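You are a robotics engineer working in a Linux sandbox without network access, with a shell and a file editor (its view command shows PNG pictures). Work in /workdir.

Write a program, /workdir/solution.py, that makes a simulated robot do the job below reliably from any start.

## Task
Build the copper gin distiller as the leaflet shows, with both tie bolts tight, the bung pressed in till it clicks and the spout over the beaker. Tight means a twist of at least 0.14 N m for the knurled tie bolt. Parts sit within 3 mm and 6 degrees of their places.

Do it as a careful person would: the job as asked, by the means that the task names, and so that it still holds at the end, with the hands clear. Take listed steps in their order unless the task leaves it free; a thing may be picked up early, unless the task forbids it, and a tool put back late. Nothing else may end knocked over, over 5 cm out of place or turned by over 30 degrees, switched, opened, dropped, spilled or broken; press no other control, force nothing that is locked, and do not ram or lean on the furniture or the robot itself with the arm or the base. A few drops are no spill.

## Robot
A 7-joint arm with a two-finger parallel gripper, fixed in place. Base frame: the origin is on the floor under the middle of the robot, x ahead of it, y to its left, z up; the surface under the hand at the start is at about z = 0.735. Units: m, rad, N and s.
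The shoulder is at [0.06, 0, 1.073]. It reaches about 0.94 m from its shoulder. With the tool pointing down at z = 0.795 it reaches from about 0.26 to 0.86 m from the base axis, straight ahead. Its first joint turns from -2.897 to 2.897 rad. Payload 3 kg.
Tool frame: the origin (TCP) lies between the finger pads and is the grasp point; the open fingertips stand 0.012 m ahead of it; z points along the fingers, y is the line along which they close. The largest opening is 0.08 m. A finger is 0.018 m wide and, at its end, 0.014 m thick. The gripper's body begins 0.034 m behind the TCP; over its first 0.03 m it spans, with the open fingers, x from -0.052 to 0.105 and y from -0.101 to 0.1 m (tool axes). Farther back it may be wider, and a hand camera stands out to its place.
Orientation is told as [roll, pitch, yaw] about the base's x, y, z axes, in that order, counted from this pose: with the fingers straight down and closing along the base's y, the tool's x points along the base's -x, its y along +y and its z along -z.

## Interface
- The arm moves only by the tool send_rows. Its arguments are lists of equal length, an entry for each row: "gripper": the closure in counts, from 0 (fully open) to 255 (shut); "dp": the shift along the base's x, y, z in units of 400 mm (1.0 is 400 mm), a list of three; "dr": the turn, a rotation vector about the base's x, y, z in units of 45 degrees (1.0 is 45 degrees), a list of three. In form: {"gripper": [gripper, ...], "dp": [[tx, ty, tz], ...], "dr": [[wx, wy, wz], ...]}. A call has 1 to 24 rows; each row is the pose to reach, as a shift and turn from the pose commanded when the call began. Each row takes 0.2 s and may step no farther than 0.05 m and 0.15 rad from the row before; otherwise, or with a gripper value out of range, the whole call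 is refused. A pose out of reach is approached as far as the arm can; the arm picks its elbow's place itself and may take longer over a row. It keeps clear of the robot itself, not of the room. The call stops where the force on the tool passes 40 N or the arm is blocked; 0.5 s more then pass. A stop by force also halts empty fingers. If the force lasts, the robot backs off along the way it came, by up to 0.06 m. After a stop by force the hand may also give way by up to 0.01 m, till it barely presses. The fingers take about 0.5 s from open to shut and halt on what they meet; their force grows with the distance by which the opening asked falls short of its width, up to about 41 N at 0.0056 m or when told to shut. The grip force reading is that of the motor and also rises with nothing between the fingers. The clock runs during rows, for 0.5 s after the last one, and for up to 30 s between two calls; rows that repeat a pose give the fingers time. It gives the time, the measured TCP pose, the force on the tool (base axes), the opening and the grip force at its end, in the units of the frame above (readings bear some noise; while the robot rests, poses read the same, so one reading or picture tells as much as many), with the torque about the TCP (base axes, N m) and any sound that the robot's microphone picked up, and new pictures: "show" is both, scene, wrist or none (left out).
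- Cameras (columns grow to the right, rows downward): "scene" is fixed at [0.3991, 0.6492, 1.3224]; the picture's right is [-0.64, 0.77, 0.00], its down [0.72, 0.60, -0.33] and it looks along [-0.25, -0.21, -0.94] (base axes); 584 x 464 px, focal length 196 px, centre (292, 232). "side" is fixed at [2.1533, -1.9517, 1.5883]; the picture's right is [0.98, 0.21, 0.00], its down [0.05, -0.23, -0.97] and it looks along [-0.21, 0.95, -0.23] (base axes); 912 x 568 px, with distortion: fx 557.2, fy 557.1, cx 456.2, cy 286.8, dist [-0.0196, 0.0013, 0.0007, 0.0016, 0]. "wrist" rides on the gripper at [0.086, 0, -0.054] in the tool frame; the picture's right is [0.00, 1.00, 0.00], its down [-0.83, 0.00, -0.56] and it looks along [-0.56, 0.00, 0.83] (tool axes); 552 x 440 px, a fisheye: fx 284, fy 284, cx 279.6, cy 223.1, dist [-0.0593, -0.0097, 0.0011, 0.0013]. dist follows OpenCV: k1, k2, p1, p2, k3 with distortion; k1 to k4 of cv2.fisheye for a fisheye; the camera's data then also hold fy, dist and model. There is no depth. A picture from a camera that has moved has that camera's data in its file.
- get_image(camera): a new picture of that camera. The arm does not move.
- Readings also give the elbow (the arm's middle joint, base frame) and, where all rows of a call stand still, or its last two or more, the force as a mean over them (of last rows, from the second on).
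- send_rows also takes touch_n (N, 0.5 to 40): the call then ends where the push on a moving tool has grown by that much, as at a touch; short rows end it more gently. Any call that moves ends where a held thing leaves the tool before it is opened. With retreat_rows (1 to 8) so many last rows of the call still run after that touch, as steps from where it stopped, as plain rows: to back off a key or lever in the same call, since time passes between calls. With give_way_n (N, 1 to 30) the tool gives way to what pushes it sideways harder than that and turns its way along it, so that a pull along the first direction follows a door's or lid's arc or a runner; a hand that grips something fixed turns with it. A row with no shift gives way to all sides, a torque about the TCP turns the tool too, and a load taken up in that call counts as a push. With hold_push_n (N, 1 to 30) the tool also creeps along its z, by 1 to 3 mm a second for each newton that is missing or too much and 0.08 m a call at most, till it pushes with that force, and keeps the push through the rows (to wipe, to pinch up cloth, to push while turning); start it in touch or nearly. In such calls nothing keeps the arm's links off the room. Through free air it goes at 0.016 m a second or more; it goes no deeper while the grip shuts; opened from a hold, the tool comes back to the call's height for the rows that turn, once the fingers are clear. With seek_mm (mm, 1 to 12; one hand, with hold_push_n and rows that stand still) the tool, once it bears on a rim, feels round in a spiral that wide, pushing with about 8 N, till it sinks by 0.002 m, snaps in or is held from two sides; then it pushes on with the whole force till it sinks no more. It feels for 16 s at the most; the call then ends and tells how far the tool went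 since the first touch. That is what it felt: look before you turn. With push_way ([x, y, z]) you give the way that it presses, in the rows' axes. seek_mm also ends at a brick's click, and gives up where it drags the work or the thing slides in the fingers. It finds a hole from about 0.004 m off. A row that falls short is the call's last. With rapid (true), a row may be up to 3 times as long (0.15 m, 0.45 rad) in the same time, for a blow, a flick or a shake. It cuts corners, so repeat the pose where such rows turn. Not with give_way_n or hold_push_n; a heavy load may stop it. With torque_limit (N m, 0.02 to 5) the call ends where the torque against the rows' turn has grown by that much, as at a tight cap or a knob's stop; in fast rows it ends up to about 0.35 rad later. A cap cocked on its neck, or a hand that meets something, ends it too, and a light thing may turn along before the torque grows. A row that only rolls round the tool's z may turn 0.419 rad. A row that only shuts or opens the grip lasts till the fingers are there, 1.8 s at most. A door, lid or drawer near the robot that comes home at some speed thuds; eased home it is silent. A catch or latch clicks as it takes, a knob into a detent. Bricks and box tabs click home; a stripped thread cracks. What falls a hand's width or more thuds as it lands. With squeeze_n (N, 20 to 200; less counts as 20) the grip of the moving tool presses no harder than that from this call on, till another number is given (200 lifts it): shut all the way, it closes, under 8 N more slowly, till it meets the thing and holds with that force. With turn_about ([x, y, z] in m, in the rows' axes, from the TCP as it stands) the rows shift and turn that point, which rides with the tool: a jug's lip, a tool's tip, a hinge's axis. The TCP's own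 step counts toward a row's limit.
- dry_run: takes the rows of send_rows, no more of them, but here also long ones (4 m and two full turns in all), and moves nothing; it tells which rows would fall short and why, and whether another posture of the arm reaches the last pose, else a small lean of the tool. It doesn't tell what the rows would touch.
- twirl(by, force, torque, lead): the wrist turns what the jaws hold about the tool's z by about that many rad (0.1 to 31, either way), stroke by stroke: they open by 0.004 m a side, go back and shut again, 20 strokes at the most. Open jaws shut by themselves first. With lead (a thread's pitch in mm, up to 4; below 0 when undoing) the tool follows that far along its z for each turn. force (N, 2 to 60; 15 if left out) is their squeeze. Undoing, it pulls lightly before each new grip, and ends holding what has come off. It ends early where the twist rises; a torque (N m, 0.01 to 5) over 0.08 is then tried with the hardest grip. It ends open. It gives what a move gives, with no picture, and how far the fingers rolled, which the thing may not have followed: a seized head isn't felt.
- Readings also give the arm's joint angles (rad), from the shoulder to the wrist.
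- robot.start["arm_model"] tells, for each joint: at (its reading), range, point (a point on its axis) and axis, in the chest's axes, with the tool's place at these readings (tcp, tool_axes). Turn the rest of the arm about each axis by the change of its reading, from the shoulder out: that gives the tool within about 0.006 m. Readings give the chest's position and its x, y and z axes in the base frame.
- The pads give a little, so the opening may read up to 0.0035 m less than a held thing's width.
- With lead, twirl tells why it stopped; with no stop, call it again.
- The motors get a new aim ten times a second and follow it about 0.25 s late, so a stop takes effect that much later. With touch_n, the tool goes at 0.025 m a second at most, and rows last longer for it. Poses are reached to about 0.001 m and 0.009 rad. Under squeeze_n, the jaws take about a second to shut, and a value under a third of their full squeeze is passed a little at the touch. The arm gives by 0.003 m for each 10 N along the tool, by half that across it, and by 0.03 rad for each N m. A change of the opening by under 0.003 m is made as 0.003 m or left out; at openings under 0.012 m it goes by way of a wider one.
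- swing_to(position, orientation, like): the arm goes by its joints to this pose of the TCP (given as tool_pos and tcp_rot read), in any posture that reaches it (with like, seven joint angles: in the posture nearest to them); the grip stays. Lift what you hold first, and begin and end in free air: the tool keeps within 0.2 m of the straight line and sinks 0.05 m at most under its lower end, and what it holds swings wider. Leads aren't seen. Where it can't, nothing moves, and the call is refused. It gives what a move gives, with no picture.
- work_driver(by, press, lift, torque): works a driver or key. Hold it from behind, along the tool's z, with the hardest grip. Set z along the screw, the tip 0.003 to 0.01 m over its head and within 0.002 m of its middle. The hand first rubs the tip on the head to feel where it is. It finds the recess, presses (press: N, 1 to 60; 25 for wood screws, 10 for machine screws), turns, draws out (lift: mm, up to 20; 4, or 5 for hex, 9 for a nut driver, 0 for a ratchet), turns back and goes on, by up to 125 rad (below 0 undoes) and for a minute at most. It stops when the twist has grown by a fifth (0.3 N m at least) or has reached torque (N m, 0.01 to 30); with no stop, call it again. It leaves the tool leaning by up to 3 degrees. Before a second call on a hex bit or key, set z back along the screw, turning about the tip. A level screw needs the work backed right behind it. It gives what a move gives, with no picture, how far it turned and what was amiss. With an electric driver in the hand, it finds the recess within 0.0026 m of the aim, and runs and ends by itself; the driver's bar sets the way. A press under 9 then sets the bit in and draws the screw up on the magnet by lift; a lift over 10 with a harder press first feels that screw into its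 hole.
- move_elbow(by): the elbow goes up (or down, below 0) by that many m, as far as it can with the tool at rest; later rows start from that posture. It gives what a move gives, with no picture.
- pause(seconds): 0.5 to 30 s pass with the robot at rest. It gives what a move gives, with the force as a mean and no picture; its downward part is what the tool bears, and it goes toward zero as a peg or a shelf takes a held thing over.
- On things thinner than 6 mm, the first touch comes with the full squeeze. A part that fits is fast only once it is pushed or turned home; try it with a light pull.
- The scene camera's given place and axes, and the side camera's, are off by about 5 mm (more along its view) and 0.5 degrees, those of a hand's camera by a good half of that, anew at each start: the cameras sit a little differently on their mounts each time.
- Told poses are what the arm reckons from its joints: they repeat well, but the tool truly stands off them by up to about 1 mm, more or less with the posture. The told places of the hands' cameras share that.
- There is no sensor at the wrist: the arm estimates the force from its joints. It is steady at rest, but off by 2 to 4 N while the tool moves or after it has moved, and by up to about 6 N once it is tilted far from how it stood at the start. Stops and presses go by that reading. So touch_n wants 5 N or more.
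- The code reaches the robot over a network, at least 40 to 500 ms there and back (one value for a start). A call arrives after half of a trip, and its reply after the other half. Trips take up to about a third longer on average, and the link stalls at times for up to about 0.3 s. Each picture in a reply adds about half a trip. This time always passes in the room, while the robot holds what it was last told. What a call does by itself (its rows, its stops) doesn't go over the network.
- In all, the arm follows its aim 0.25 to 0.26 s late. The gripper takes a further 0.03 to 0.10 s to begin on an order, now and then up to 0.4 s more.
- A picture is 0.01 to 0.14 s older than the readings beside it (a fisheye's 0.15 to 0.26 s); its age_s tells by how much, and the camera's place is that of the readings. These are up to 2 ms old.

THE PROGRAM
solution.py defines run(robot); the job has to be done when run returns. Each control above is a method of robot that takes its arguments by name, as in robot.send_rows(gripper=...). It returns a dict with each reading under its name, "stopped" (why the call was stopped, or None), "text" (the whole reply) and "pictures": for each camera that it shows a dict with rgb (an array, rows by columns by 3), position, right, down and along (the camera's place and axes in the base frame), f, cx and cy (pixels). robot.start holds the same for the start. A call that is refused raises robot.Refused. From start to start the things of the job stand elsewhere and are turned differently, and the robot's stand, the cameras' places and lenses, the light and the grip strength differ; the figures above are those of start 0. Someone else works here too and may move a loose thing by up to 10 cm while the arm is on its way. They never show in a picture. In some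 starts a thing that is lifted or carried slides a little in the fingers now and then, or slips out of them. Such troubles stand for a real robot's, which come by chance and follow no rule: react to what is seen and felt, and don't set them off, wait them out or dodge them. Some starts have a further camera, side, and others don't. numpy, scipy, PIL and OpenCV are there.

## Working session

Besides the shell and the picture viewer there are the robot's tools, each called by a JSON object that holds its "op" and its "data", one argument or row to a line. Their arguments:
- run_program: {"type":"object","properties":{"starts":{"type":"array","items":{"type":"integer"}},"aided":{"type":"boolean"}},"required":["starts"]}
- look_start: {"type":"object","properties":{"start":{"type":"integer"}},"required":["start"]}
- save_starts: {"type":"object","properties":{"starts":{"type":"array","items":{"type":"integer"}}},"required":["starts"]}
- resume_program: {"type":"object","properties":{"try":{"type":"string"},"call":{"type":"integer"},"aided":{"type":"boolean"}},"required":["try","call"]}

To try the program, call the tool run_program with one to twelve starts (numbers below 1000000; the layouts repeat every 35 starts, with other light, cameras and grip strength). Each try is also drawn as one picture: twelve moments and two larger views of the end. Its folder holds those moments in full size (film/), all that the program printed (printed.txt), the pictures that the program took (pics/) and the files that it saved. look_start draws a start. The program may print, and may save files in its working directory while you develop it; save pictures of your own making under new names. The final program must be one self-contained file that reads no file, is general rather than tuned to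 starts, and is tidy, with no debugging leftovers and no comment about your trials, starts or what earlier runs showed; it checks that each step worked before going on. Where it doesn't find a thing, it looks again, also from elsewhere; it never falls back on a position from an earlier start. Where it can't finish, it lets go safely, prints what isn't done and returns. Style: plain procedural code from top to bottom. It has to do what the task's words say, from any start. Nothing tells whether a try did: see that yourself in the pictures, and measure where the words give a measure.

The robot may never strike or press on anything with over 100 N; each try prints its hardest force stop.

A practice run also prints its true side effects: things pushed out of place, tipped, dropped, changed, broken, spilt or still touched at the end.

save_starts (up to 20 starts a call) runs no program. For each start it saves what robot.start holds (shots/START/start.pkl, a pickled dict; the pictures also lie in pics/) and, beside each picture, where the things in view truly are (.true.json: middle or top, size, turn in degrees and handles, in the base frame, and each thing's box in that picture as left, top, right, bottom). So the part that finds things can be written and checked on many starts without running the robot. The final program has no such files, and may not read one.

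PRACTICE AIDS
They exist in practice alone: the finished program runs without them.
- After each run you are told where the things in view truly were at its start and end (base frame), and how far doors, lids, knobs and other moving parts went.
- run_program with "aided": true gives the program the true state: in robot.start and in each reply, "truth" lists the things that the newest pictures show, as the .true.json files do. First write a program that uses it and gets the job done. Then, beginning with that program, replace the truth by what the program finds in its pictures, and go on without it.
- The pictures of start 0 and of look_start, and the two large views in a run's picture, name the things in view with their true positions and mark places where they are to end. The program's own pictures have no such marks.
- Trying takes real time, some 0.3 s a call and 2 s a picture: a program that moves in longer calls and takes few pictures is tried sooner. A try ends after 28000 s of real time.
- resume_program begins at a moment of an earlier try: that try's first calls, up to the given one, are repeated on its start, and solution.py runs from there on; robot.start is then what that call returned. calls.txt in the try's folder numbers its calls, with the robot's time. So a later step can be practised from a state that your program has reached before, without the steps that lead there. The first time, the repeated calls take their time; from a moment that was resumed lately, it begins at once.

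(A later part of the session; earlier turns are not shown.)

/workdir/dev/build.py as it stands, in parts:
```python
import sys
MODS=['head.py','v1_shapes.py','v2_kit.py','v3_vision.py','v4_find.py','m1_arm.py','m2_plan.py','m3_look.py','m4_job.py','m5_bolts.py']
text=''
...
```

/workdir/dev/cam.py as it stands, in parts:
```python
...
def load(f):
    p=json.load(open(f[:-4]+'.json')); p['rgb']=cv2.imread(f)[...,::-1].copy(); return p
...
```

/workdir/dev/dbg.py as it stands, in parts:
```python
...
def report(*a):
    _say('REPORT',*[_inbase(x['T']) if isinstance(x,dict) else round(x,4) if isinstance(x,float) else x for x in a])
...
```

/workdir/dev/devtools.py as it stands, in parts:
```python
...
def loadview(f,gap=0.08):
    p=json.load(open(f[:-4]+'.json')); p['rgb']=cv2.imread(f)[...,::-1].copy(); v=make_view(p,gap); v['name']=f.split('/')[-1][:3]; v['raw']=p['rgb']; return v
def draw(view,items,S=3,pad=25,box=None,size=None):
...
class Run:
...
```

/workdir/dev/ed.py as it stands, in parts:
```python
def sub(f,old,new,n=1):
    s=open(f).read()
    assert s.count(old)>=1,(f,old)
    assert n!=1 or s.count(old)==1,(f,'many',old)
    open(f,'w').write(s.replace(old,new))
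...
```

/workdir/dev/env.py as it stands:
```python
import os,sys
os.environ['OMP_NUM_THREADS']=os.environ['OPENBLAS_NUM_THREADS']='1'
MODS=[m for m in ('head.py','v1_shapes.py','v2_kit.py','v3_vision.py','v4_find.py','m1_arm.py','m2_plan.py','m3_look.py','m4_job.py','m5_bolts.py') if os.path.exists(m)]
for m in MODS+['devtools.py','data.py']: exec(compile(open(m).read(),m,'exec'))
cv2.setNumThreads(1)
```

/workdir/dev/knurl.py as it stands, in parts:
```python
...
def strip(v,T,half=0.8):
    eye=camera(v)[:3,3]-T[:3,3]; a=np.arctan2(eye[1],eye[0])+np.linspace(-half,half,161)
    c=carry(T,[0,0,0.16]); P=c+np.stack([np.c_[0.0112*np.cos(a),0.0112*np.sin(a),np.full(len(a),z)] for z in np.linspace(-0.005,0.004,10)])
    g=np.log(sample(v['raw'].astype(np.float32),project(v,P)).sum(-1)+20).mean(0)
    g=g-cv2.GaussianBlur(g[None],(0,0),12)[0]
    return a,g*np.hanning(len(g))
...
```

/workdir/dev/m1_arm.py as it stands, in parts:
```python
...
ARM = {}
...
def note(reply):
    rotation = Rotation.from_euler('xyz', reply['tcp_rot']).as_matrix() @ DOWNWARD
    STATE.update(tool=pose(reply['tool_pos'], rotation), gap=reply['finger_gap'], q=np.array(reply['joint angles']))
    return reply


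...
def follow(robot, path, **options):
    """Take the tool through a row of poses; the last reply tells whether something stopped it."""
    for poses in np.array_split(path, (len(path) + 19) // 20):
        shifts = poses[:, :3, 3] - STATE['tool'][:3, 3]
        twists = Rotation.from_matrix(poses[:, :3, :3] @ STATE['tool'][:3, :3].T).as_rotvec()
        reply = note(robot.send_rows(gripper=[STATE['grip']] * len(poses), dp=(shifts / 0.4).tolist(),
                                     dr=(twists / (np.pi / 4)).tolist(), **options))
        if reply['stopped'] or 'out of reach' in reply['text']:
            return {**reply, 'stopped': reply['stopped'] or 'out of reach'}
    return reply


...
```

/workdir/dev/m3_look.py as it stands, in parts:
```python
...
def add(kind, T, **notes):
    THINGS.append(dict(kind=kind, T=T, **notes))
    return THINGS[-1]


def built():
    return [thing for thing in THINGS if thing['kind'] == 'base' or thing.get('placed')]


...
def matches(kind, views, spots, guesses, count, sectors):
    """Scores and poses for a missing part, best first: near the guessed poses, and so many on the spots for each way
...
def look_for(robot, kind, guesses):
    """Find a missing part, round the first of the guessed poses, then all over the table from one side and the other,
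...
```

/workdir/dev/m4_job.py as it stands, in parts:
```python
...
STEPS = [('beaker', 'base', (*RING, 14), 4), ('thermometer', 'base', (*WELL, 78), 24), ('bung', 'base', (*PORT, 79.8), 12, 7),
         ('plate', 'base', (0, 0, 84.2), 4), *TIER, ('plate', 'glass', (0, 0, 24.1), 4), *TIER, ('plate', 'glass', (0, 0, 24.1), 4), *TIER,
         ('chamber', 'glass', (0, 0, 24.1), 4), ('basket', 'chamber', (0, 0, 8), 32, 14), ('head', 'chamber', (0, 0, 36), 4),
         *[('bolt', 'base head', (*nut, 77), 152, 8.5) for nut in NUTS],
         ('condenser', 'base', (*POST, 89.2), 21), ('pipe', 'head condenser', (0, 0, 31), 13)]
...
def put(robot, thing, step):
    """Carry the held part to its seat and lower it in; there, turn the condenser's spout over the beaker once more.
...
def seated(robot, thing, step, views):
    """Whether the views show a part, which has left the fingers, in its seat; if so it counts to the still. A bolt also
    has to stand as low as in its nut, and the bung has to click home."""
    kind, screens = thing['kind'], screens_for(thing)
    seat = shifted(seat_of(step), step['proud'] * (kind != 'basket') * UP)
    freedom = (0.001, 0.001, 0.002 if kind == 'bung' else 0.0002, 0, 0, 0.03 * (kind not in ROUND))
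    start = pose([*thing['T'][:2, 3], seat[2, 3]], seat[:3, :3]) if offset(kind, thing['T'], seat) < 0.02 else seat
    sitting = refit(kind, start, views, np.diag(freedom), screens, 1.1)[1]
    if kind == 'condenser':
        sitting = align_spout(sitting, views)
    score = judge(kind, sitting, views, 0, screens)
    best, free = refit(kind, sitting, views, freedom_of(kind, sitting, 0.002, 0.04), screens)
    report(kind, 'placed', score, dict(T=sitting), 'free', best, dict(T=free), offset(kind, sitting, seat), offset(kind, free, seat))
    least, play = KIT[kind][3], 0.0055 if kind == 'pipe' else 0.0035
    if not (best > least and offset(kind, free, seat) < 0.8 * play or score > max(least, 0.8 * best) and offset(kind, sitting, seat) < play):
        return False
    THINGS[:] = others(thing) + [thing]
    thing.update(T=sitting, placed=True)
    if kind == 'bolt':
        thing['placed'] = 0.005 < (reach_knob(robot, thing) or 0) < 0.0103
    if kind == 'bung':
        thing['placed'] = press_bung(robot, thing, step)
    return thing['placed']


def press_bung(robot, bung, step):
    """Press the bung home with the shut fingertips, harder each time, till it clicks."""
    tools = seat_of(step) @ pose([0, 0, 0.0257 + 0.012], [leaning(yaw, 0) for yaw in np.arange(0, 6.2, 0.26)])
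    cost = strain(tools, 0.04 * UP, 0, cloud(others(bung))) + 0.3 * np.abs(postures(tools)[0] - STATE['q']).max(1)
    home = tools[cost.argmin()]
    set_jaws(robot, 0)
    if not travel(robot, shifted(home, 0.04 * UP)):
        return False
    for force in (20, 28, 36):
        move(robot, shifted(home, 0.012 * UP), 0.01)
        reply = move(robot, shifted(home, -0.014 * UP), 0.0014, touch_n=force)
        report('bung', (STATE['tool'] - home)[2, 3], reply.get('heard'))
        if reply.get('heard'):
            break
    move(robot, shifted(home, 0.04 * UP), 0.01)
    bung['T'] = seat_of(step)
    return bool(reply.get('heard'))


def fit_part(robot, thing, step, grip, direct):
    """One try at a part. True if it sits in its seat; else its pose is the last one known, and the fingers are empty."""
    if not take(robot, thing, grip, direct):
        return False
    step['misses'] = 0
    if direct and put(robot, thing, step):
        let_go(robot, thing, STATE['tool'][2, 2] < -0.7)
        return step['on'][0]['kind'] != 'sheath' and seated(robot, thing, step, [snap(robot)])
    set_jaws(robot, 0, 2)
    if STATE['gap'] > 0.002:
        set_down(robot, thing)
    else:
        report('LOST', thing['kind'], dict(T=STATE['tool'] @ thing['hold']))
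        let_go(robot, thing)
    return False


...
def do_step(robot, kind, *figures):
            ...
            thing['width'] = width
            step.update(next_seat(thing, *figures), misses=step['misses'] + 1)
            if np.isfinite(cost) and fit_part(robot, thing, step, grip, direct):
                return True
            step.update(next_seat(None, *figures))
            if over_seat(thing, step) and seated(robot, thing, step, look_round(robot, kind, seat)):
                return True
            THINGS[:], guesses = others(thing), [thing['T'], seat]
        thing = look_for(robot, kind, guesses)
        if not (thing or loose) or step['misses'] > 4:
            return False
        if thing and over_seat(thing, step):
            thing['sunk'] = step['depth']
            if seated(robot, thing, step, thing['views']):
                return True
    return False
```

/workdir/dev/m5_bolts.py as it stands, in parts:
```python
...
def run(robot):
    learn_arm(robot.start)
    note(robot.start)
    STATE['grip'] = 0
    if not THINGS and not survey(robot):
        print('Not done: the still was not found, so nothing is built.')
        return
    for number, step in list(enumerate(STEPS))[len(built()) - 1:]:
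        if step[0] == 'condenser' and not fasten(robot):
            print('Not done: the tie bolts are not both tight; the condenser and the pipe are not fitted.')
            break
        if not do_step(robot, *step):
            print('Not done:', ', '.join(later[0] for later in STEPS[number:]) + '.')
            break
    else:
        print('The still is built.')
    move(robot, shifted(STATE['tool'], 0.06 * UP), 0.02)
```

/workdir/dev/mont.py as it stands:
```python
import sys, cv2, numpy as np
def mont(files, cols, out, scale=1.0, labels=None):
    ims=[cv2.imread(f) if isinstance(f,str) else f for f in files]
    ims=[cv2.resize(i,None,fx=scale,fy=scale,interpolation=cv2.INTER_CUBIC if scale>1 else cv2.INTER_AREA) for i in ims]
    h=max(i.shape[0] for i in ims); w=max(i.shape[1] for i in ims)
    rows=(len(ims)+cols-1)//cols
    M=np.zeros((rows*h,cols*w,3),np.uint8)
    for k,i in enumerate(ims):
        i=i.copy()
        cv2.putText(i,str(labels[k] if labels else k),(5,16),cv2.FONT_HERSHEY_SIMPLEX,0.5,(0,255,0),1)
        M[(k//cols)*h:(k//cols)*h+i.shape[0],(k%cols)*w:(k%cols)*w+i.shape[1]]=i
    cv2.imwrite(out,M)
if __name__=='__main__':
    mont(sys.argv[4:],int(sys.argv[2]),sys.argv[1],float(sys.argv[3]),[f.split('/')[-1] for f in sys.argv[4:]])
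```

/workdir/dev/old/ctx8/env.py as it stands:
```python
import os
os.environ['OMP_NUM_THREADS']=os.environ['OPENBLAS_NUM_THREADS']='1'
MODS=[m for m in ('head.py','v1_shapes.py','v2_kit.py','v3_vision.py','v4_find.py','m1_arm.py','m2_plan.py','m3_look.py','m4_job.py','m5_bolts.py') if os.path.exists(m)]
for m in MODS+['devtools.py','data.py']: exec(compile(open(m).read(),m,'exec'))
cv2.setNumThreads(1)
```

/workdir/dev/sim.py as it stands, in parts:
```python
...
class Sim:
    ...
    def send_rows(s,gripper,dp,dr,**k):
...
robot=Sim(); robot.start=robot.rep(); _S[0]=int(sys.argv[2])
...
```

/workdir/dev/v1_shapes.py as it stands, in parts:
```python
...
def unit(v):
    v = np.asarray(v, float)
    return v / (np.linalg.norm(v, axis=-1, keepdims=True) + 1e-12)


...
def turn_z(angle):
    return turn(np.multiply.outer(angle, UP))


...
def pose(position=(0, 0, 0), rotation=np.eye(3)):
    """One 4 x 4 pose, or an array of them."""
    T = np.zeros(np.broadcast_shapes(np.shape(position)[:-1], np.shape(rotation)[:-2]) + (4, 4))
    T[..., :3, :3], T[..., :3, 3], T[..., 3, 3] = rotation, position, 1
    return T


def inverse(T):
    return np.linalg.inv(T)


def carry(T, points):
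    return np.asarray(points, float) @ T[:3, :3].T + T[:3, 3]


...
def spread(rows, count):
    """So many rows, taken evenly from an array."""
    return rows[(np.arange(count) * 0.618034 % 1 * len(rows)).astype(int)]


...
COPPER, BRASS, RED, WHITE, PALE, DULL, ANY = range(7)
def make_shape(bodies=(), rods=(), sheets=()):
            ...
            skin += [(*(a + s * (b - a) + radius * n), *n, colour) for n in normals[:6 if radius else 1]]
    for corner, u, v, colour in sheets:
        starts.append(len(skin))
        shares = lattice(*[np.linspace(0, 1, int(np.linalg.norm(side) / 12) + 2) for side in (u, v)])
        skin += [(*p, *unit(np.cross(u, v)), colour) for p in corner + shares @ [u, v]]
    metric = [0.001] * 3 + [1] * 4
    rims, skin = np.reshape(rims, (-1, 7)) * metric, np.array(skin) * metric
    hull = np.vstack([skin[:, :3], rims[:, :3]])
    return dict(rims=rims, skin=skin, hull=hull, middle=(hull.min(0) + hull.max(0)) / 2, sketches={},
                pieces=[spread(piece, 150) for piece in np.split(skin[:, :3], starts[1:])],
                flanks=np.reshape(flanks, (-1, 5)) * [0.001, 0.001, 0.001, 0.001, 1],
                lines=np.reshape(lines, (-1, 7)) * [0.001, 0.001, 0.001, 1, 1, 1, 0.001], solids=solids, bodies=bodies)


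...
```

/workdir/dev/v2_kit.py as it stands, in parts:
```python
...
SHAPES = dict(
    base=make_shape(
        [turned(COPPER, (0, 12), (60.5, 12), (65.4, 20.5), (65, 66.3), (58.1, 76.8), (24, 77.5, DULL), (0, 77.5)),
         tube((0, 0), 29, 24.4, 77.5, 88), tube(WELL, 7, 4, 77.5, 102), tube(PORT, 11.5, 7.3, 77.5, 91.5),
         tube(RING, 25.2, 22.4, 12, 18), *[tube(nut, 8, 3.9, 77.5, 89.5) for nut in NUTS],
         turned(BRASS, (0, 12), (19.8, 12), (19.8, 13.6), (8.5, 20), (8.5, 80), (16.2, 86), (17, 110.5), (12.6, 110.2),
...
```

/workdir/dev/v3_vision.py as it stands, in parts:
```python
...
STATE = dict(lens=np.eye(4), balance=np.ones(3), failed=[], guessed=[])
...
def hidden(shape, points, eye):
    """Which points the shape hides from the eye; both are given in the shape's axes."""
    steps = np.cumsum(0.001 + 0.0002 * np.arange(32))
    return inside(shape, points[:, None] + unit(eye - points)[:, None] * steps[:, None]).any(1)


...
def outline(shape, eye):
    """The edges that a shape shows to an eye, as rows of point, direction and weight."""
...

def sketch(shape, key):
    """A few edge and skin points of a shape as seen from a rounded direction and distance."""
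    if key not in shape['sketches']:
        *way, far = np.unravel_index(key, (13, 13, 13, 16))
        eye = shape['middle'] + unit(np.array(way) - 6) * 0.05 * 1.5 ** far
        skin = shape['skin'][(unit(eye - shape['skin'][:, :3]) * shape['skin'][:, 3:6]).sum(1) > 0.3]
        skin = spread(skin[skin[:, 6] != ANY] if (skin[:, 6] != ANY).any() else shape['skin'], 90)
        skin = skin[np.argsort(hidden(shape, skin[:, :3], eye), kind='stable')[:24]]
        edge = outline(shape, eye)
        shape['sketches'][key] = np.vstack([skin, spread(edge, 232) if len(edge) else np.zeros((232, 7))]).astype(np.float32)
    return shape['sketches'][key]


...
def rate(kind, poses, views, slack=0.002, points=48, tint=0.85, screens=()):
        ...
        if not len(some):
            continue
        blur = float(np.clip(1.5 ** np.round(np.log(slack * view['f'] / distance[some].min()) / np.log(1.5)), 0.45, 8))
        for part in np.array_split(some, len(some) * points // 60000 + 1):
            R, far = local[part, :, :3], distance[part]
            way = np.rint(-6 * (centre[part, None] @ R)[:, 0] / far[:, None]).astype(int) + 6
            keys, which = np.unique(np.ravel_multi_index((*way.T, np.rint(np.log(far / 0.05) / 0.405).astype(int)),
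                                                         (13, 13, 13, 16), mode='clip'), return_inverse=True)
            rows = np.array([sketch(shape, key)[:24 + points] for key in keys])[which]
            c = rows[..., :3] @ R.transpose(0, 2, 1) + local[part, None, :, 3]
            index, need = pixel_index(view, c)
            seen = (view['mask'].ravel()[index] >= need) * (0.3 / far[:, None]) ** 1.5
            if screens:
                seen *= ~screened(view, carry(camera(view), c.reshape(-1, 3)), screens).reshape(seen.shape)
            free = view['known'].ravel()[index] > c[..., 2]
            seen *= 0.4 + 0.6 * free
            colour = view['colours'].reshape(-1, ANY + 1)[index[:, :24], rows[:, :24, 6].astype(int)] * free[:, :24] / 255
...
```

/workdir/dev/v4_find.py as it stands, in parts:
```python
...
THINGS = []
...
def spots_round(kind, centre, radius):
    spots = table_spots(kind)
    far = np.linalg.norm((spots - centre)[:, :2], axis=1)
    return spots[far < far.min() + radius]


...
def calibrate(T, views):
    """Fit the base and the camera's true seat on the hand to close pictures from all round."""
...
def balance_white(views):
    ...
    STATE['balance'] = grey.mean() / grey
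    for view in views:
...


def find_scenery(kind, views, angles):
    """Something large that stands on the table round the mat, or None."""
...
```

```bash
cd /workdir/dev; cat build.py; grep -n "sketch\b\|sketches" *.py | grep -v "^res\|^v3\|^tmp\|^lib\|^t_mem" | cut -c1-120; cat > tmp.py <<'E'
from ed import *
open('head.py','w').write('''"""Builds the copper gin distiller with the hand camera alone.

Each part has a simple shape model, whose outline is matched to the pictures: to find the part, to see how it sits in the
fingers, and to check that it is in its seat. A part that was moved, slipped out or sits badly is found and fitted anew.
"""
from functools import lru_cache
from itertools import product

import cv2
import numpy as np
from scipy.spatial import cKDTree
from scipy.spatial.transform import Rotation

''')
put('v3_vision.py','sketch','''def sketch(kind, key):
    """A few skin and edge points of a part as seen from a rounded direction and distance."""
    shape, (*way, far) = SHAPES[kind], np.unravel_index(key, (13, 13, 13, 16))
    eye = shape['middle'] + unit(np.array(way) - 6) * 0.05 * 1.5 ** far
    skin = shape['skin'][(unit(eye - shape['skin'][:, :3]) * shape['skin'][:, 3:6]).sum(1) > 0.3]
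    skin = spread(skin[skin[:, 6] != ANY] if (skin[:, 6] != ANY).any() else shape['skin'], 90)
    skin = skin[np.argsort(hidden(shape, skin[:, :3], eye), kind='stable')[:24]]
    edge = outline(shape, eye)
    return np.vstack([skin, spread(edge, 232) if len(edge) else np.zeros((232, 7))]).astype(np.float32)
''')
sub('v3_vision.py','def sketch(','@lru_cache(8000)\ndef sketch(')
sub('v3_vision.py','sketch(shape, key)[:24 + points] for key in keys]','sketch(kind, key)[:24 + points] for key in keys.tolist()]')
sub('v1_shapes.py',' sketches={},','')
sub('m4_job.py','thing.update(T=sitting, placed=True)','thing.update(T=sitting, placed=True, views=[])')
sub('m1_arm.py','''        reply = note(robot.send_rows(gripper=[STATE['grip']] * len(poses), dp=(shifts / 0.4).tolist(),
                                     dr=(twists / (np.pi / 4)).tolist(), **options))
''','''        try:
            reply = note(robot.send_rows(gripper=[STATE['grip']] * len(poses), dp=(shifts / 0.4).tolist(),
                                         dr=(twists / (np.pi / 4)).tolist(), **options))
        except robot.Refused:
            return {'stopped': 'refused'}
''')
sub('m4_job.py','''        report('bung', (STATE['tool'] - home)[2, 3], reply.get('heard'))
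        if reply.get('heard'):
            break
''','''        report('bung', (STATE['tool'] - home)[2, 3], reply.get('heard'))
        clicked = bool(reply.get('heard')) or abs((STATE['tool'] - home)[2, 3]) < 0.001
        if clicked:
            break
''')
sub('m4_job.py',"    return bool(reply.get('heard'))","    return clicked")
sub('m4_job.py',"harder each time, till it clicks.","harder each time, till it is heard or felt to have clicked.")
sub('m4_job.py','''        report('LOST', thing['kind'], dict(T=STATE['tool'] @ thing['hold']))
''','''        report('LOST', thing['kind'], dict(T=STATE['tool'] @ thing['hold']))
        print(f"The {thing['kind']} slipped out of the fingers.")
''')
sub('m4_job.py','''        thing = look_for(robot, kind, guesses)
''','''        print(f'Looking for the {kind} again.')
        thing = look_for(robot, kind, guesses)
''')
E
python tmp.py; sed -n 1,12p sim.py | cut -c1-200
```

```text
import sys
MODS=['head.py','v1_shapes.py','v2_kit.py','v3_vision.py','v4_find.py','m1_arm.py','m2_plan.py','m3_look.py','m4_job.py','m5_bolts.py']
text=''
for m in MODS+sys.argv[1:]: text+=('\n\n' if text else '')+open(m).read().strip('\n')+'\n'
open('../solution.py','w').write(text); compile(text,'s','exec'); print(len(text.splitlines()),'lines')
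v1_shapes.py:119:    return dict(rims=rims, skin=skin, hull=hull, middle=(hull.min(0) + hull.max(0)) / 2, sketches={},
"""sim.py RUN START [slip rate] [seed]: smoke test of ../solution.py (a dbg build) in a crude world without physics, from RUN's survey"""
import os,sys,json,pickle
os.environ['OMP_NUM_THREADS']=os.environ['OPENBLAS_NUM_THREADS']='1'
os.makedirs(f'/tmp/sim{sys.argv[2]}',exist_ok=True); os.chdir(f'/tmp/sim{sys.argv[2]}')
exec(compile(open('/workdir/solution.py').read(),'/workdir/solution.py','exec')); cv2.setNumThreads(1)
r=[r for r in pickle.load(open(f'/workdir/runs/{sys.argv[1]}/rec.pkl','rb'))['rec'] if r['tag']=='state'][0]
THINGS[:]=[{**t,'views':[]} for t in r['things']]; STATE.update(r['state'],balance=np.ones(3)); ARM.update(r['arm'])
W=[dict(kind=t['kind'],T=t['T'].copy()) for t in THINGS]; CAM=json.load(open('/workdir/start0/pics/000_wrist.json'))
RGB=np.array([(200,95,40),(205,160,40),(170,25,25),(235,235,235),(200,200,200),(90,90,95),(170,170,165)]); SLIP=float((sys.argv+[0])[3]); G=np.random.default_rng(int((sys.argv+[0,0])[4]))
class Sim:
    class Refused(Exception): pass
    T,q,gap,held=STATE['tool'],STATE['q'],0.08,None
```

```bash
cd /workdir/dev; cat > build.py <<'E'
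import sys,re
MODS=['head.py','v1_shapes.py','v2_kit.py','v3_vision.py','v4_find.py','m1_arm.py','m2_plan.py','m3_look.py','m4_job.py','m5_bolts.py']
text=''
for m in MODS+sys.argv[1:]: text+=('\n\n' if text else '')+open(m).read().strip('\n')+'\n'
if len(sys.argv)==1:
    text=re.sub(r'^ *report\(.*\n','',text,flags=re.M)
    for a,b in (('not THINGS and ',''),('list(enumerate(STEPS))[len(built()) - 1:]','enumerate(STEPS)'),(', bodies=bodies)',')')):
        assert text.count(a)==1,a
        text=text.replace(a,b)
    assert 'report' not in text
open('../solution.py','w').write(text); compile(text,'s','exec'); print(len(text.splitlines()),'lines')
E
sed -i "s#^exec(compile(open('/workdir/solution.py').read(),#exec(compile(open('/workdir/solution.py').read().replace('solids=solids)','solids=solids, bodies=bodies)').replace('if not survey(robot)','if False'),#" sim.py
python build.py; python - <<'E'
import ast,re,collections
src=open('/workdir/solution.py').read(); t=ast.parse(src)
loads=collections.Counter(n.id for n in ast.walk(t) if isinstance(n,ast.Name) and isinstance(n.ctx,ast.Load))
print('unused funcs',[f.name for f in t.body if isinstance(f,ast.FunctionDef) and not loads[f.name]])
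print('unused globals',[n.id for s in t.body if isinstance(s,ast.Assign) for g in s.targets for n in ast.walk(g) if isinstance(n,ast.Name) and not loads[n.id]])
for f in t.body:
    if isinstance(f,ast.FunctionDef):
        L={n.id for n in ast.walk(f) if isinstance(n,ast.Name) and isinstance(n.ctx,ast.Load)}
        u=({n.id for n in ast.walk(f) if isinstance(n,ast.Name) and isinstance(n.ctx,ast.Store)}|{a.arg for a in f.args.args})-L-{'_'}
        if u: print(f.name,u)
print(max(map(len,src.splitlines())),sum(len(l)>135 for l in src.splitlines()))
E
/usr/bin/time -v timeout 560 python sim.py 027_start27 27 0 1 2>&1 | grep -v "^\s[^M]" | tail -8 || true
```

```text
1739 lines
unused funcs ['run']
unused globals []
141 4
bash: line 268: /usr/bin/time: No such file or directory
```

```bash
cd /workdir/dev; (timeout 570 python sim.py 027_start27 27 0 1 2>&1 | tail -8) & sleep 240; ps -eo rss,cmd | grep "sim.py" | head -3 | cut -c1-60; wait
```

```text
Traceback (most recent call last):
  File "/workdir/dev/sim.py", line 61, in <module>
    robot=Sim(); robot.start=robot.rep(); _S[0]=int(sys.argv[2])
                                          ^^
NameError: name '_S' is not defined
 2688 grep sim.py
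```

```bash
cd /workdir/dev; sed -n '58,$p' sim.py | cut -c1-200; grep -n "_[A-Za-z]*\[\|_say" sim.py | cut -c1-60
```

```text
                if p[2]>0.02: polys.append((np.linalg.norm(p),to_pixels(CAM,np.array([p-d-e,p+d-e,p+d+e,p-d+e])),RGB[0].tolist()))
        for _,uv,col in sorted(polys,key=lambda e:-e[0]): cv2.fillConvexPoly(im,np.round(uv*16).astype(np.int32),col,cv2.LINE_8,4)
        return s.rep(pictures=dict(wrist={**CAM,'rgb':im,'position':told[:3,3],'right':told[:3,0],'down':told[:3,1],'along':told[:3,2]}))
robot=Sim(); robot.start=robot.rep(); _S[0]=int(sys.argv[2])
def learn_arm(s): pass
def survey(robot): return THINGS[0]
_cs=choose_spin
def choose_spin(thing,step):
    robot.seat=None if step['on'][0]['kind']=='sheath' else shifted(seat_of(step),step['proud']*(step['kind']!='basket')*UP); return _cs(thing,step)
if len(sys.argv)>5: exec(sys.argv[5])
_run(_Robot(robot)); print('ended',_N[0],'calls',round(_tm.process_time()),'s')
53:                    u,v=[carry(L,np.c_[x+r*np.cos(a),y+r*
61:robot=Sim(); robot.start=robot.rep(); _S[0]=int(sys.argv[
68:_run(_Robot(robot)); print('ended',_N[0],'calls',round(_t
```

```bash
cd /workdir/dev; sed -i "s/; _S\[0\]=int(sys.argv\[2\])$/; globals().get('_S',[0])[0]=int(sys.argv[2])/; s/^_run(_Robot(robot)); .*/import resource,time; (_run(_Robot(robot)) if '_run' in globals() else run(robot)); print('ended',round(time.process_time()),'s',resource.getrusage(0).ru_maxrss\/\/1024,'MB')/" sim.py; timeout 570 python sim.py 027_start27 27 0 1 2>&1 | tail -8
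```

```text
The still is built.
ended 194 s 173 MB
```

{"op": "run_program", "data": {
  "starts": [65,66,67,68,69,43]
}}

```text
start 65: the program ran to its end; ended at 2070 s after 883 calls; force stops 0; side effects: none; picture: runs/028_start65/film.png
truly, at the start (base frame, m): bubble plate middle [0.286, 0.6, 0.761], turned 92.0 degrees; bubble cap middle [0.193, 0.658, 0.752], turned 78.0 degrees; sight glass middle [0.117, 0.731, 0.758], turned -90.0 degrees; bubble plate middle [0.289, 0.326, 0.756], turned 21.0 degrees; bubble cap middle [0.111, 0.548, 0.752], turned 51.0 degrees; sight glass middle [0.087, 0.646, 0.758], turned -45.0 degrees; bubble plate middle [0.032, 0.448, 0.756], turned 61.0 degrees; bubble cap middle [0.08, 0.525, 0.752], turned -45.0 degrees; sight glass middle [0.023, 0.582, 0.758], turned -45.0 degrees; botanical chamber middle [0.532, 0.327, 0.764], turned -45.0 degrees; botanical basket middle [0.465, 0.267, 0.757], turned -45.0 degrees; distiller head middle [0.575, 0.243, 0.766], turned -45.0 degrees; condenser middle [0.536, 0.024, 0.831], turned -114.0 degrees; swan neck pipe middle [0.469, 0.165, 0.773], turned -45.0 degrees; dial thermometer middle [0.501, 0.194, 0.762], turned -133.0 degrees; receiving beaker middle [0.359, 0.192, 0.771], turned 50.0 degrees
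truly, at the end (base frame, m): bubble plate middle [0.342, 0.469, 0.906], turned 12.0 degrees; bubble cap middle [0.343, 0.47, 0.882], turned 87.0 degrees; sight glass middle [0.341, 0.469, 0.851], turned -125.0 degrees; bubble plate middle [0.341, 0.469, 0.84], turned 20.0 degrees; bubble cap middle [0.341, 0.47, 0.915], turned 45.0 degrees; sight glass middle [0.342, 0.469, 0.884], turned -56.0 degrees; bubble plate middle [0.342, 0.469, 0.873], turned 41.0 degrees; bubble cap middle [0.341, 0.469, 0.849], turned -59.0 degrees; sight glass middle [0.341, 0.469, 0.917], turned -79.0 degrees; botanical chamber middle [0.341, 0.469, 0.947], turned -20.0 degrees; botanical basket middle [0.342, 0.468, 0.947], turned 39.0 degrees; distiller head middle [0.341, 0.469, 0.985], turned -45.0 degrees; condenser middle [0.536, 0.024, 0.831], turned -114.0 degrees; swan neck pipe middle [0.469, 0.165, 0.773], turned -45.0 degrees; dial thermometer middle [0.294, 0.478, 0.84], turned -119.0 degrees; receiving beaker middle [0.393, 0.343, 0.785], turned -155.0 degrees
The plate slipped out of the fingers.
Looking for the plate again.
The plate slipped out of the fingers.
Looking for the plate again.
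The bolt slipped out of the fingers.
Looking for the bolt again.
The bolt slipped out of the fingers.
Looking for the bolt again.
Looking for the bolt again.
Looking for the bolt again.
Looking for the bolt again.
Looking for the bolt again.
Looking for the bolt again.
Looking for the bolt again.
Not done: bolt, condenser, pipe.

start 66: the program ran to its end; ended at 2303 s after 972 calls; force stops 0; side effects: none; picture: runs/028_start66/film.png
truly, at the start (base frame, m): bubble plate middle [0.695, 0.395, 0.759], turned -119.0 degrees; bubble cap middle [0.617, 0.603, 0.752], turned -22.0 degrees; sight glass middle [0.557, 0.628, 0.758], turned -84.0 degrees; bubble plate middle [0.384, 0.397, 0.756], turned -9.0 degrees; bubble cap middle [0.568, 0.465, 0.752], turned -90.0 degrees; sight glass middle [0.666, 0.494, 0.758], turned 75.0 degrees; bubble plate middle [0.439, 0.189, 0.756], turned -21.0 degrees; bubble cap middle [0.478, 0.465, 0.752], turned -90.0 degrees; sight glass middle [0.478, 0.545, 0.758], turned -90.0 degrees; botanical chamber middle [0.638, 0.0, 0.764], turned 83.0 degrees; botanical basket middle [0.403, 0.073, 0.757], turned -178.0 degrees; distiller head middle [0.444, -0.213, 0.766], turned -46.0 degrees; condenser middle [0.573, -0.188, 0.831], turned -125.0 degrees; swan neck pipe middle [0.498, -0.065, 0.773], turned -90.0 degrees; dial thermometer middle [0.671, -0.283, 0.753], turned -6.0 degrees; receiving beaker middle [0.469, 0.094, 0.771], turned -67.0 degrees
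truly, at the end (base frame, m): bubble plate middle [0.624, 0.242, 0.906], turned -110.0 degrees; sight glass middle [0.624, 0.242, 0.917], turned -119.0 degrees; bubble plate middle [0.624, 0.242, 0.873], turned -6.0 degrees; sight glass middle [0.624, 0.242, 0.851], turned 130.0 degrees; bubble plate middle [0.624, 0.242, 0.84], turned -52.0 degrees; bubble cap middle [0.624, 0.242, 0.882], turned -121.0 degrees; sight glass middle [0.624, 0.242, 0.884], turned -95.0 degrees; botanical chamber middle [0.624, 0.242, 0.947], turned 88.0 degrees; botanical basket middle [0.624, 0.243, 0.947], turned -146.0 degrees; distiller head middle [0.624, 0.241, 0.985], turned 90.0 degrees; condenser middle [0.611, 0.116, 0.92], turned -90.0 degrees; swan neck pipe middle [0.623, 0.179, 1.022], turned -90.0 degrees; dial thermometer middle [0.596, 0.282, 0.84], turned -164.0 degrees; receiving beaker middle [0.571, 0.117, 0.785], turned 111.0 degrees; knurled tie bolt middle [0.67, 0.242, 0.907], turned 61.0 degrees; knurled tie bolt middle [0.578, 0.242, 0.907], turned 147.0 degrees
The plate slipped out of the fingers.
Looking for the plate again.
The plate slipped out of the fingers.
Looking for the plate again.
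Looking for the basket again.
Looking for the bolt again.
The still is built.

start 67: the program ran to its end; ended at 2117 s after 884 calls; force stops 0; side effects: none; picture: runs/028_start67/film.png
truly, at the start (base frame, m): bubble plate middle [0.608, 0.335, 0.763], turned -90.0 degrees; bubble cap middle [0.608, 0.415, 0.752], turned -90.0 degrees; sight glass middle [0.598, 0.517, 0.758], turned -41.0 degrees; bubble plate middle [0.442, 0.12, 0.756], turned -109.0 degrees; bubble cap middle [0.553, 0.434, 0.752], turned -46.0 degrees; sight glass middle [0.518, 0.495, 0.758], turned -90.0 degrees; bubble plate middle [0.348, 0.395, 0.756], turned 18.0 degrees; bubble cap middle [0.428, 0.415, 0.752], turned -90.0 degrees; sight glass middle [0.428, 0.495, 0.758], turned -90.0 degrees; botanical chamber middle [0.51, -0.058, 0.764], turned 13.0 degrees; botanical basket middle [0.401, 0.022, 0.757], turned 77.0 degrees; distiller head middle [0.609, -0.122, 0.766], turned 11.0 degrees; condenser middle [0.519, -0.289, 0.831], turned -36.0 degrees; swan neck pipe middle [0.448, -0.115, 0.773], turned -90.0 degrees; dial thermometer middle [0.374, -0.206, 0.762], turned 2.0 degrees; receiving beaker middle [0.312, -0.044, 0.767], turned 55.0 degrees
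truly, at the end (base frame, m): bubble plate middle [0.574, 0.192, 0.873], turned -130.0 degrees; sight glass middle [0.573, 0.191, 0.851], turned -30.0 degrees; bubble plate middle [0.573, 0.192, 0.905], turned -89.0 degrees; sight glass middle [0.573, 0.192, 0.884], turned -145.0 degrees; bubble plate middle [0.573, 0.191, 0.84], turned 3.0 degrees; sight glass middle [0.573, 0.191, 0.917], turned -109.0 degrees; botanical chamber middle [0.573, 0.191, 0.947], turned -2.0 degrees; botanical basket middle [0.572, 0.193, 0.947], turned 157.0 degrees; distiller head middle [0.573, 0.191, 0.985], turned 90.0 degrees; condenser middle [0.561, 0.066, 0.92], turned -90.0 degrees; swan neck pipe middle [0.572, 0.128, 1.022], turned -90.0 degrees; dial thermometer middle [0.546, 0.231, 0.84], turned 48.0 degrees; receiving beaker middle [0.521, 0.065, 0.785], turned -64.0 degrees; knurled tie bolt middle [0.619, 0.191, 0.907], turned -63.0 degrees; knurled tie bolt middle [0.527, 0.191, 0.906], turned -82.0 degrees; filler bung middle [0.6, 0.231, 0.836], turned -142.0 degrees
Looking for the bung again.
The still is built.

start 68: the program ran to its end; ended at 2110 s after 828 calls; force stops 0; side effects: none; picture: runs/028_start68/film.png
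truly, at the start (base frame, m): bubble plate middle [0.381, 0.689, 0.756], turned -48.0 degrees; bubble cap middle [0.259, 0.686, 0.752], turned -133.0 degrees; sight glass middle [0.19, 0.742, 0.758], turned 44.0 degrees; bubble plate middle [0.203, 0.548, 0.763], turned -158.0 degrees; bubble cap middle [0.178, 0.631, 0.752], turned -132.0 degrees; sight glass middle [0.149, 0.837, 0.757], turned -161.0 degrees; bubble plate middle [-0.003, 0.631, 0.756], turned 166.0 degrees; bubble cap middle [0.151, 0.596, 0.752], turned -45.0 degrees; sight glass middle [0.094, 0.653, 0.758], turned -45.0 degrees; botanical chamber middle [0.603, 0.398, 0.764], turned -45.0 degrees; botanical basket middle [0.334, 0.3, 0.757], turned 115.0 degrees; distiller head middle [0.646, 0.313, 0.766], turned -45.0 degrees; condenser middle [0.723, 0.183, 0.831], turned 150.0 degrees; swan neck pipe middle [0.54, 0.235, 0.773], turned -45.0 degrees; dial thermometer middle [0.613, 0.124, 0.762], turned -77.0 degrees; receiving beaker middle [0.527, 0.329, 0.771], turned 59.0 degrees
truly, at the end (base frame, m): bubble plate middle [0.412, 0.542, 0.84], turned -92.0 degrees; bubble cap middle [0.41, 0.542, 0.882], turned -158.0 degrees; sight glass middle [0.411, 0.542, 0.851], turned -76.0 degrees; bubble plate middle [0.411, 0.541, 0.873], turned 162.0 degrees; bubble cap middle [0.411, 0.542, 0.849], turned 163.0 degrees; sight glass middle [0.411, 0.542, 0.917], turned 152.0 degrees; bubble plate middle [0.411, 0.542, 0.906], turned 126.0 degrees; bubble cap middle [0.41, 0.542, 0.915], turned -64.0 degrees; sight glass middle [0.411, 0.541, 0.884], turned -70.0 degrees; botanical chamber middle [0.412, 0.541, 0.947], turned -41.0 degrees; botanical basket middle [0.41, 0.542,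 0.947], turned -179.0 degrees; distiller head middle [0.412, 0.541, 0.985], turned -44.0 degrees; condenser middle [0.492, 0.445, 0.92], turned -45.0 degrees; swan neck pipe middle [0.456, 0.497, 1.022], turned -45.0 degrees; dial thermometer middle [0.364, 0.55, 0.84], turned 12.0 degrees; receiving beaker middle [0.463, 0.416, 0.785], turned -55.0 degrees
The still is built.

start 69: the program ran to its end; ended at 2431 s after 943 calls; force stops 0; side effects: none; picture: runs/028_start69/film.png
truly, at the start (base frame, m): bubble plate middle [0.284, 0.628, 0.759], turned 28.0 degrees; bubble cap middle [0.19, 0.669, 0.752], turned 124.0 degrees; sight glass middle [0.103, 0.735, 0.758], turned 121.0 degrees; bubble plate middle [0.057, 0.432, 0.756], turned 53.0 degrees; bubble cap middle [0.139, 0.515, 0.752], turned 82.0 degrees; sight glass middle [0.034, 0.693, 0.758], turned -131.0 degrees; bubble plate middle [0.134, 0.351, 0.756], turned -95.0 degrees; bubble cap middle [0.08, 0.525, 0.752], turned -45.0 degrees; sight glass middle [0.023, 0.582, 0.758], turned -45.0 degrees; botanical chamber middle [0.512, 0.305, 0.764], turned -149.0 degrees; botanical basket middle [0.284, 0.297, 0.757], turned -129.0 degrees; distiller head middle [0.514, 0.043, 0.766], turned 133.0 degrees; condenser middle [0.685, 0.072, 0.822], turned 122.0 degrees; swan neck pipe middle [0.469, 0.165, 0.773], turned -45.0 degrees; dial thermometer middle [0.383, 0.11, 0.762], turned -133.0 degrees; receiving beaker middle [0.392, 0.242, 0.771], turned 156.0 degrees
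truly, at the end (base frame, m): bubble plate middle [0.34, 0.47, 0.873], turned 20.0 degrees; bubble cap middle [0.34, 0.471, 0.849], turned 115.0 degrees; sight glass middle [0.34, 0.471, 0.851], turned 46.0 degrees; bubble plate middle [0.34, 0.47, 0.84], turned -7.0 degrees; bubble cap middle [0.339, 0.471, 0.882], turned 63.0 degrees; sight glass middle [0.339, 0.471, 0.917], turned 159.0 degrees; bubble plate middle [0.339, 0.471, 0.906], turned -129.0 degrees; bubble cap middle [0.338, 0.471, 0.915], turned -75.0 degrees; sight glass middle [0.339, 0.471, 0.884], turned -59.0 degrees; botanical chamber middle [0.34, 0.471, 0.947], turned -130.0 degrees; botanical basket middle [0.339, 0.472, 0.947], turned -85.0 degrees; distiller head middle [0.34, 0.47, 0.985], turned 135.0 degrees; condenser middle [0.42, 0.374, 0.92], turned -43.0 degrees; swan neck pipe middle [0.384, 0.426, 1.022], turned -45.0 degrees; dial thermometer middle [0.293, 0.479, 0.84], turned -92.0 degrees; receiving beaker middle [0.391, 0.345, 0.785], turned -27.0 degrees
Looking for the beaker again.
Looking for the plate again.
The condenser slipped out of the fingers.
Looking for the condenser again.
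The still is built.

start 43: the program ran to its end; ended at 1964 s after 795 calls; force stops 0; side effects: none; picture: runs/028_start43/film.png
truly, at the start (base frame, m): bubble plate middle [0.539, 0.35, 0.76], turned 53.0 degrees; bubble cap middle [0.491, 0.492, 0.752], turned 54.0 degrees; sight glass middle [0.491, 0.563, 0.758], turned 111.0 degrees; bubble plate middle [0.309, 0.207, 0.759], turned -78.0 degrees; bubble cap middle [0.262, 0.507, 0.752], turned -136.0 degrees; sight glass middle [0.401, 0.417, 0.758], turned 23.0 degrees; bubble plate middle [0.275, 0.347, 0.756], turned 93.0 degrees; bubble cap middle [0.328, 0.415, 0.752], turned -90.0 degrees; sight glass middle [0.328, 0.495, 0.758], turned -90.0 degrees; botanical chamber middle [0.592, -0.057, 0.755], turned 40.0 degrees; botanical basket middle [0.418, -0.04, 0.757], turned -90.0 degrees; distiller head middle [0.433, -0.183, 0.766], turned 66.0 degrees; condenser middle [0.26, -0.172, 0.831], turned -116.0 degrees; swan neck pipe middle [0.348, -0.115, 0.773], turned -90.0 degrees; dial thermometer middle [0.426, -0.317, 0.753], turned -171.0 degrees; receiving beaker middle [0.322, 0.018, 0.771], turned -176.0 degrees
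truly, at the end (base frame, m): bubble plate middle [0.475, 0.191, 0.873], turned 58.0 degrees; sight glass middle [0.475, 0.192, 0.917], turned 26.0 degrees; bubble plate middle [0.475, 0.192, 0.906], turned -83.0 degrees; sight glass middle [0.474, 0.192, 0.884], turned 13.0 degrees; bubble plate middle [0.474, 0.192, 0.84], turned 89.0 degrees; sight glass middle [0.474, 0.192, 0.851], turned -140.0 degrees; botanical chamber middle [0.474, 0.192, 0.947], turned 41.0 degrees; botanical basket middle [0.474, 0.192, 0.947], turned -71.0 degrees; distiller head middle [0.474, 0.191, 0.985], turned 90.0 degrees; condenser middle [0.462, 0.066, 0.92], turned -89.0 degrees; swan neck pipe middle [0.474, 0.128, 1.022], turned -90.0 degrees; dial thermometer middle [0.447, 0.231, 0.84], turned -165.0 degrees; receiving beaker middle [0.422, 0.066, 0.785], turned 6.0 degrees; knurled tie bolt middle [0.52, 0.191, 0.907], turned -128.0 degrees; knurled tie bolt middle [0.428, 0.191, 0.907], turned 11.0 degrees; filler bung middle [0.501, 0.231, 0.836], turned -85.0 degrees
The still is built.
```

```bash
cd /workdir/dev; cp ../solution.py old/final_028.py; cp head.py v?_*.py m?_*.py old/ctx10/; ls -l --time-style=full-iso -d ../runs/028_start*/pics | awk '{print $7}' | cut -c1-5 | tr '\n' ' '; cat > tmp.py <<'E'
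import cv2,glob,numpy as np,json
from mont import mont
fs=sorted(glob.glob('../runs/028_start65/pics/*_wrist.png'),key=lambda f:int(f.split('/')[-1].split('_')[0]))
print(len(fs))
n=len(fs); ims=[]
for k in range(n-96,n,3):
    im=cv2.resize(cv2.imread(fs[k])[40:400,60:500],(220,180),interpolation=cv2.INTER_AREA); cv2.putText(im,str(k),(170,170),0,0.6,(0,255,255),1); ims.append(im)
mont(ims,8,'m1.png')
E
python tmp.py
```

```text
21:13 20:50 21:17 21:19 21:16 21:24 203
```

View /workdir/dev/m1.png

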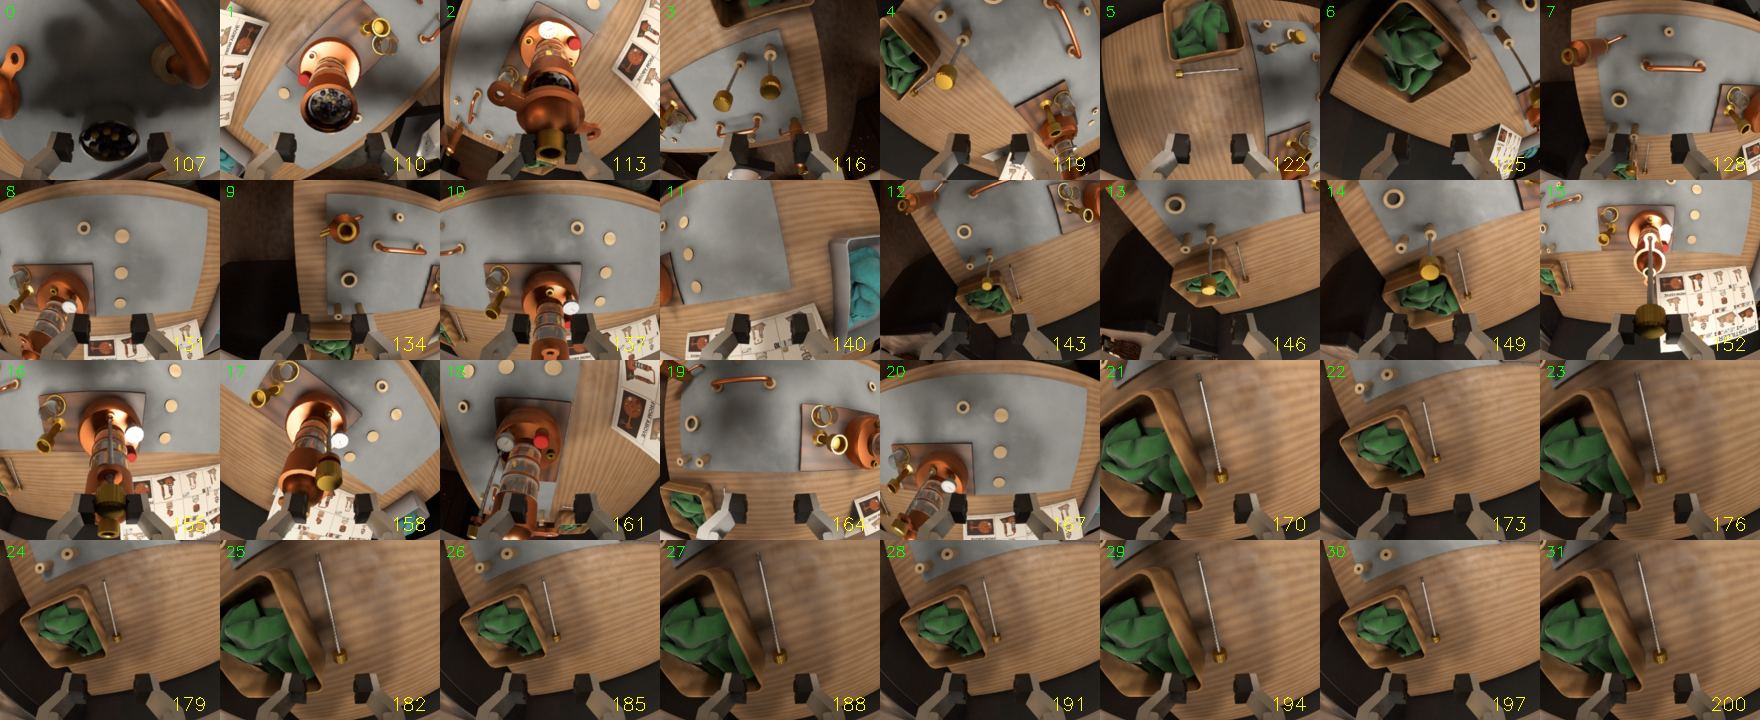

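```bash
cd /workdir/dev; cat > s65.py <<'E'
exec(open('env.py').read())
def report(*a): pass
r=Run('027_start29'); x=[x for x in r.rec if x['tag']=='state'][16]; r.load(x); STATE['failed']=[]
fs=sorted(glob.glob('../runs/028_start65/pics/*_wrist.png'),key=lambda f:int(f.split('/')[-1].split('_')[0]))
close=[loadview(f) for f in fs[4:9]]; STATE['lens']=np.eye(4)
B=calibrate(pose([0.341,0.469,0.744],turn_z(np.radians(-45))),close); C=B@inverse(STATE['mat'])
for t in THINGS: t['T']=C@t['T']
STATE['mat']=B; views=[loadview(f) for f in fs[1:19]]; balance_white(views)
THINGS[:]=[t for t in THINGS if t['kind'] not in ('box','bolt')]
s,T=find_scenery('box',views,[0]); add('box',T); print('box',s,(inverse(B)@T)[:3,3])
vs=[loadview(f,0.035) for f in fs[170:173]]
s,T=matches('bolt',vs,spots_round('bolt',carry(B,[.35,.2,0]),0.06),[],2,1)[0]; print(s,carry(inverse(B)@T,[[0,0,0],[0,0,.168]])); add('bolt',T,views=[])
pickle.dump((THINGS,STATE,ARM),open('s65.pkl','wb'))
mont([draw(v,[(t['kind'],t['T']) for t in THINGS[-2:]],size=330) for v in vs],3,'m1.png')
for f in sorted(glob.glob('../runs/02[347]*/rec.pkl')):
    x=pickle.load(open(f,'rb'))['rec']; x=[x for x in x if x['tag']=='state'][0]
    print([((inverse(x['state']['mat'])@t['T'])[:2,3]*1000).round().astype(int).tolist() for t in x['things'] if t['kind'] in ('box','leaflet')],end=' ')
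E
python s65.py
```

```text
box 0.6543421494179578 [ 0.48168706  0.20151308 -0.009     ]
0.32315070870154966 [[ 0.36220457  0.12160093 -0.00896454]
 [ 0.3784824   0.28835722  0.00333879]]
[[-209, 132], [482, 200]] [[-165, 170], [482, 200]] [[-171, 170], [482, 200]] [[-201, 192], [482, 200]] [[-240, 176], [482, 200]] [[-145, 188], [482, 200]] [[-239, 201], [482, 200]] [[-248, 197], [483, 201]] [[-170, 85], [482, 200]] [[-240, 148], [482, 200]] [[-198, 169], [483, 200]] [[-170, 191], [481, 200]] [[-233, 155], [482, 200]] [[-166, 175], [482, 200]] [[-214, 201], [482, 200]] [[-177, 167], [482, 200]] [[-223, 155], [482, 200]] 
```

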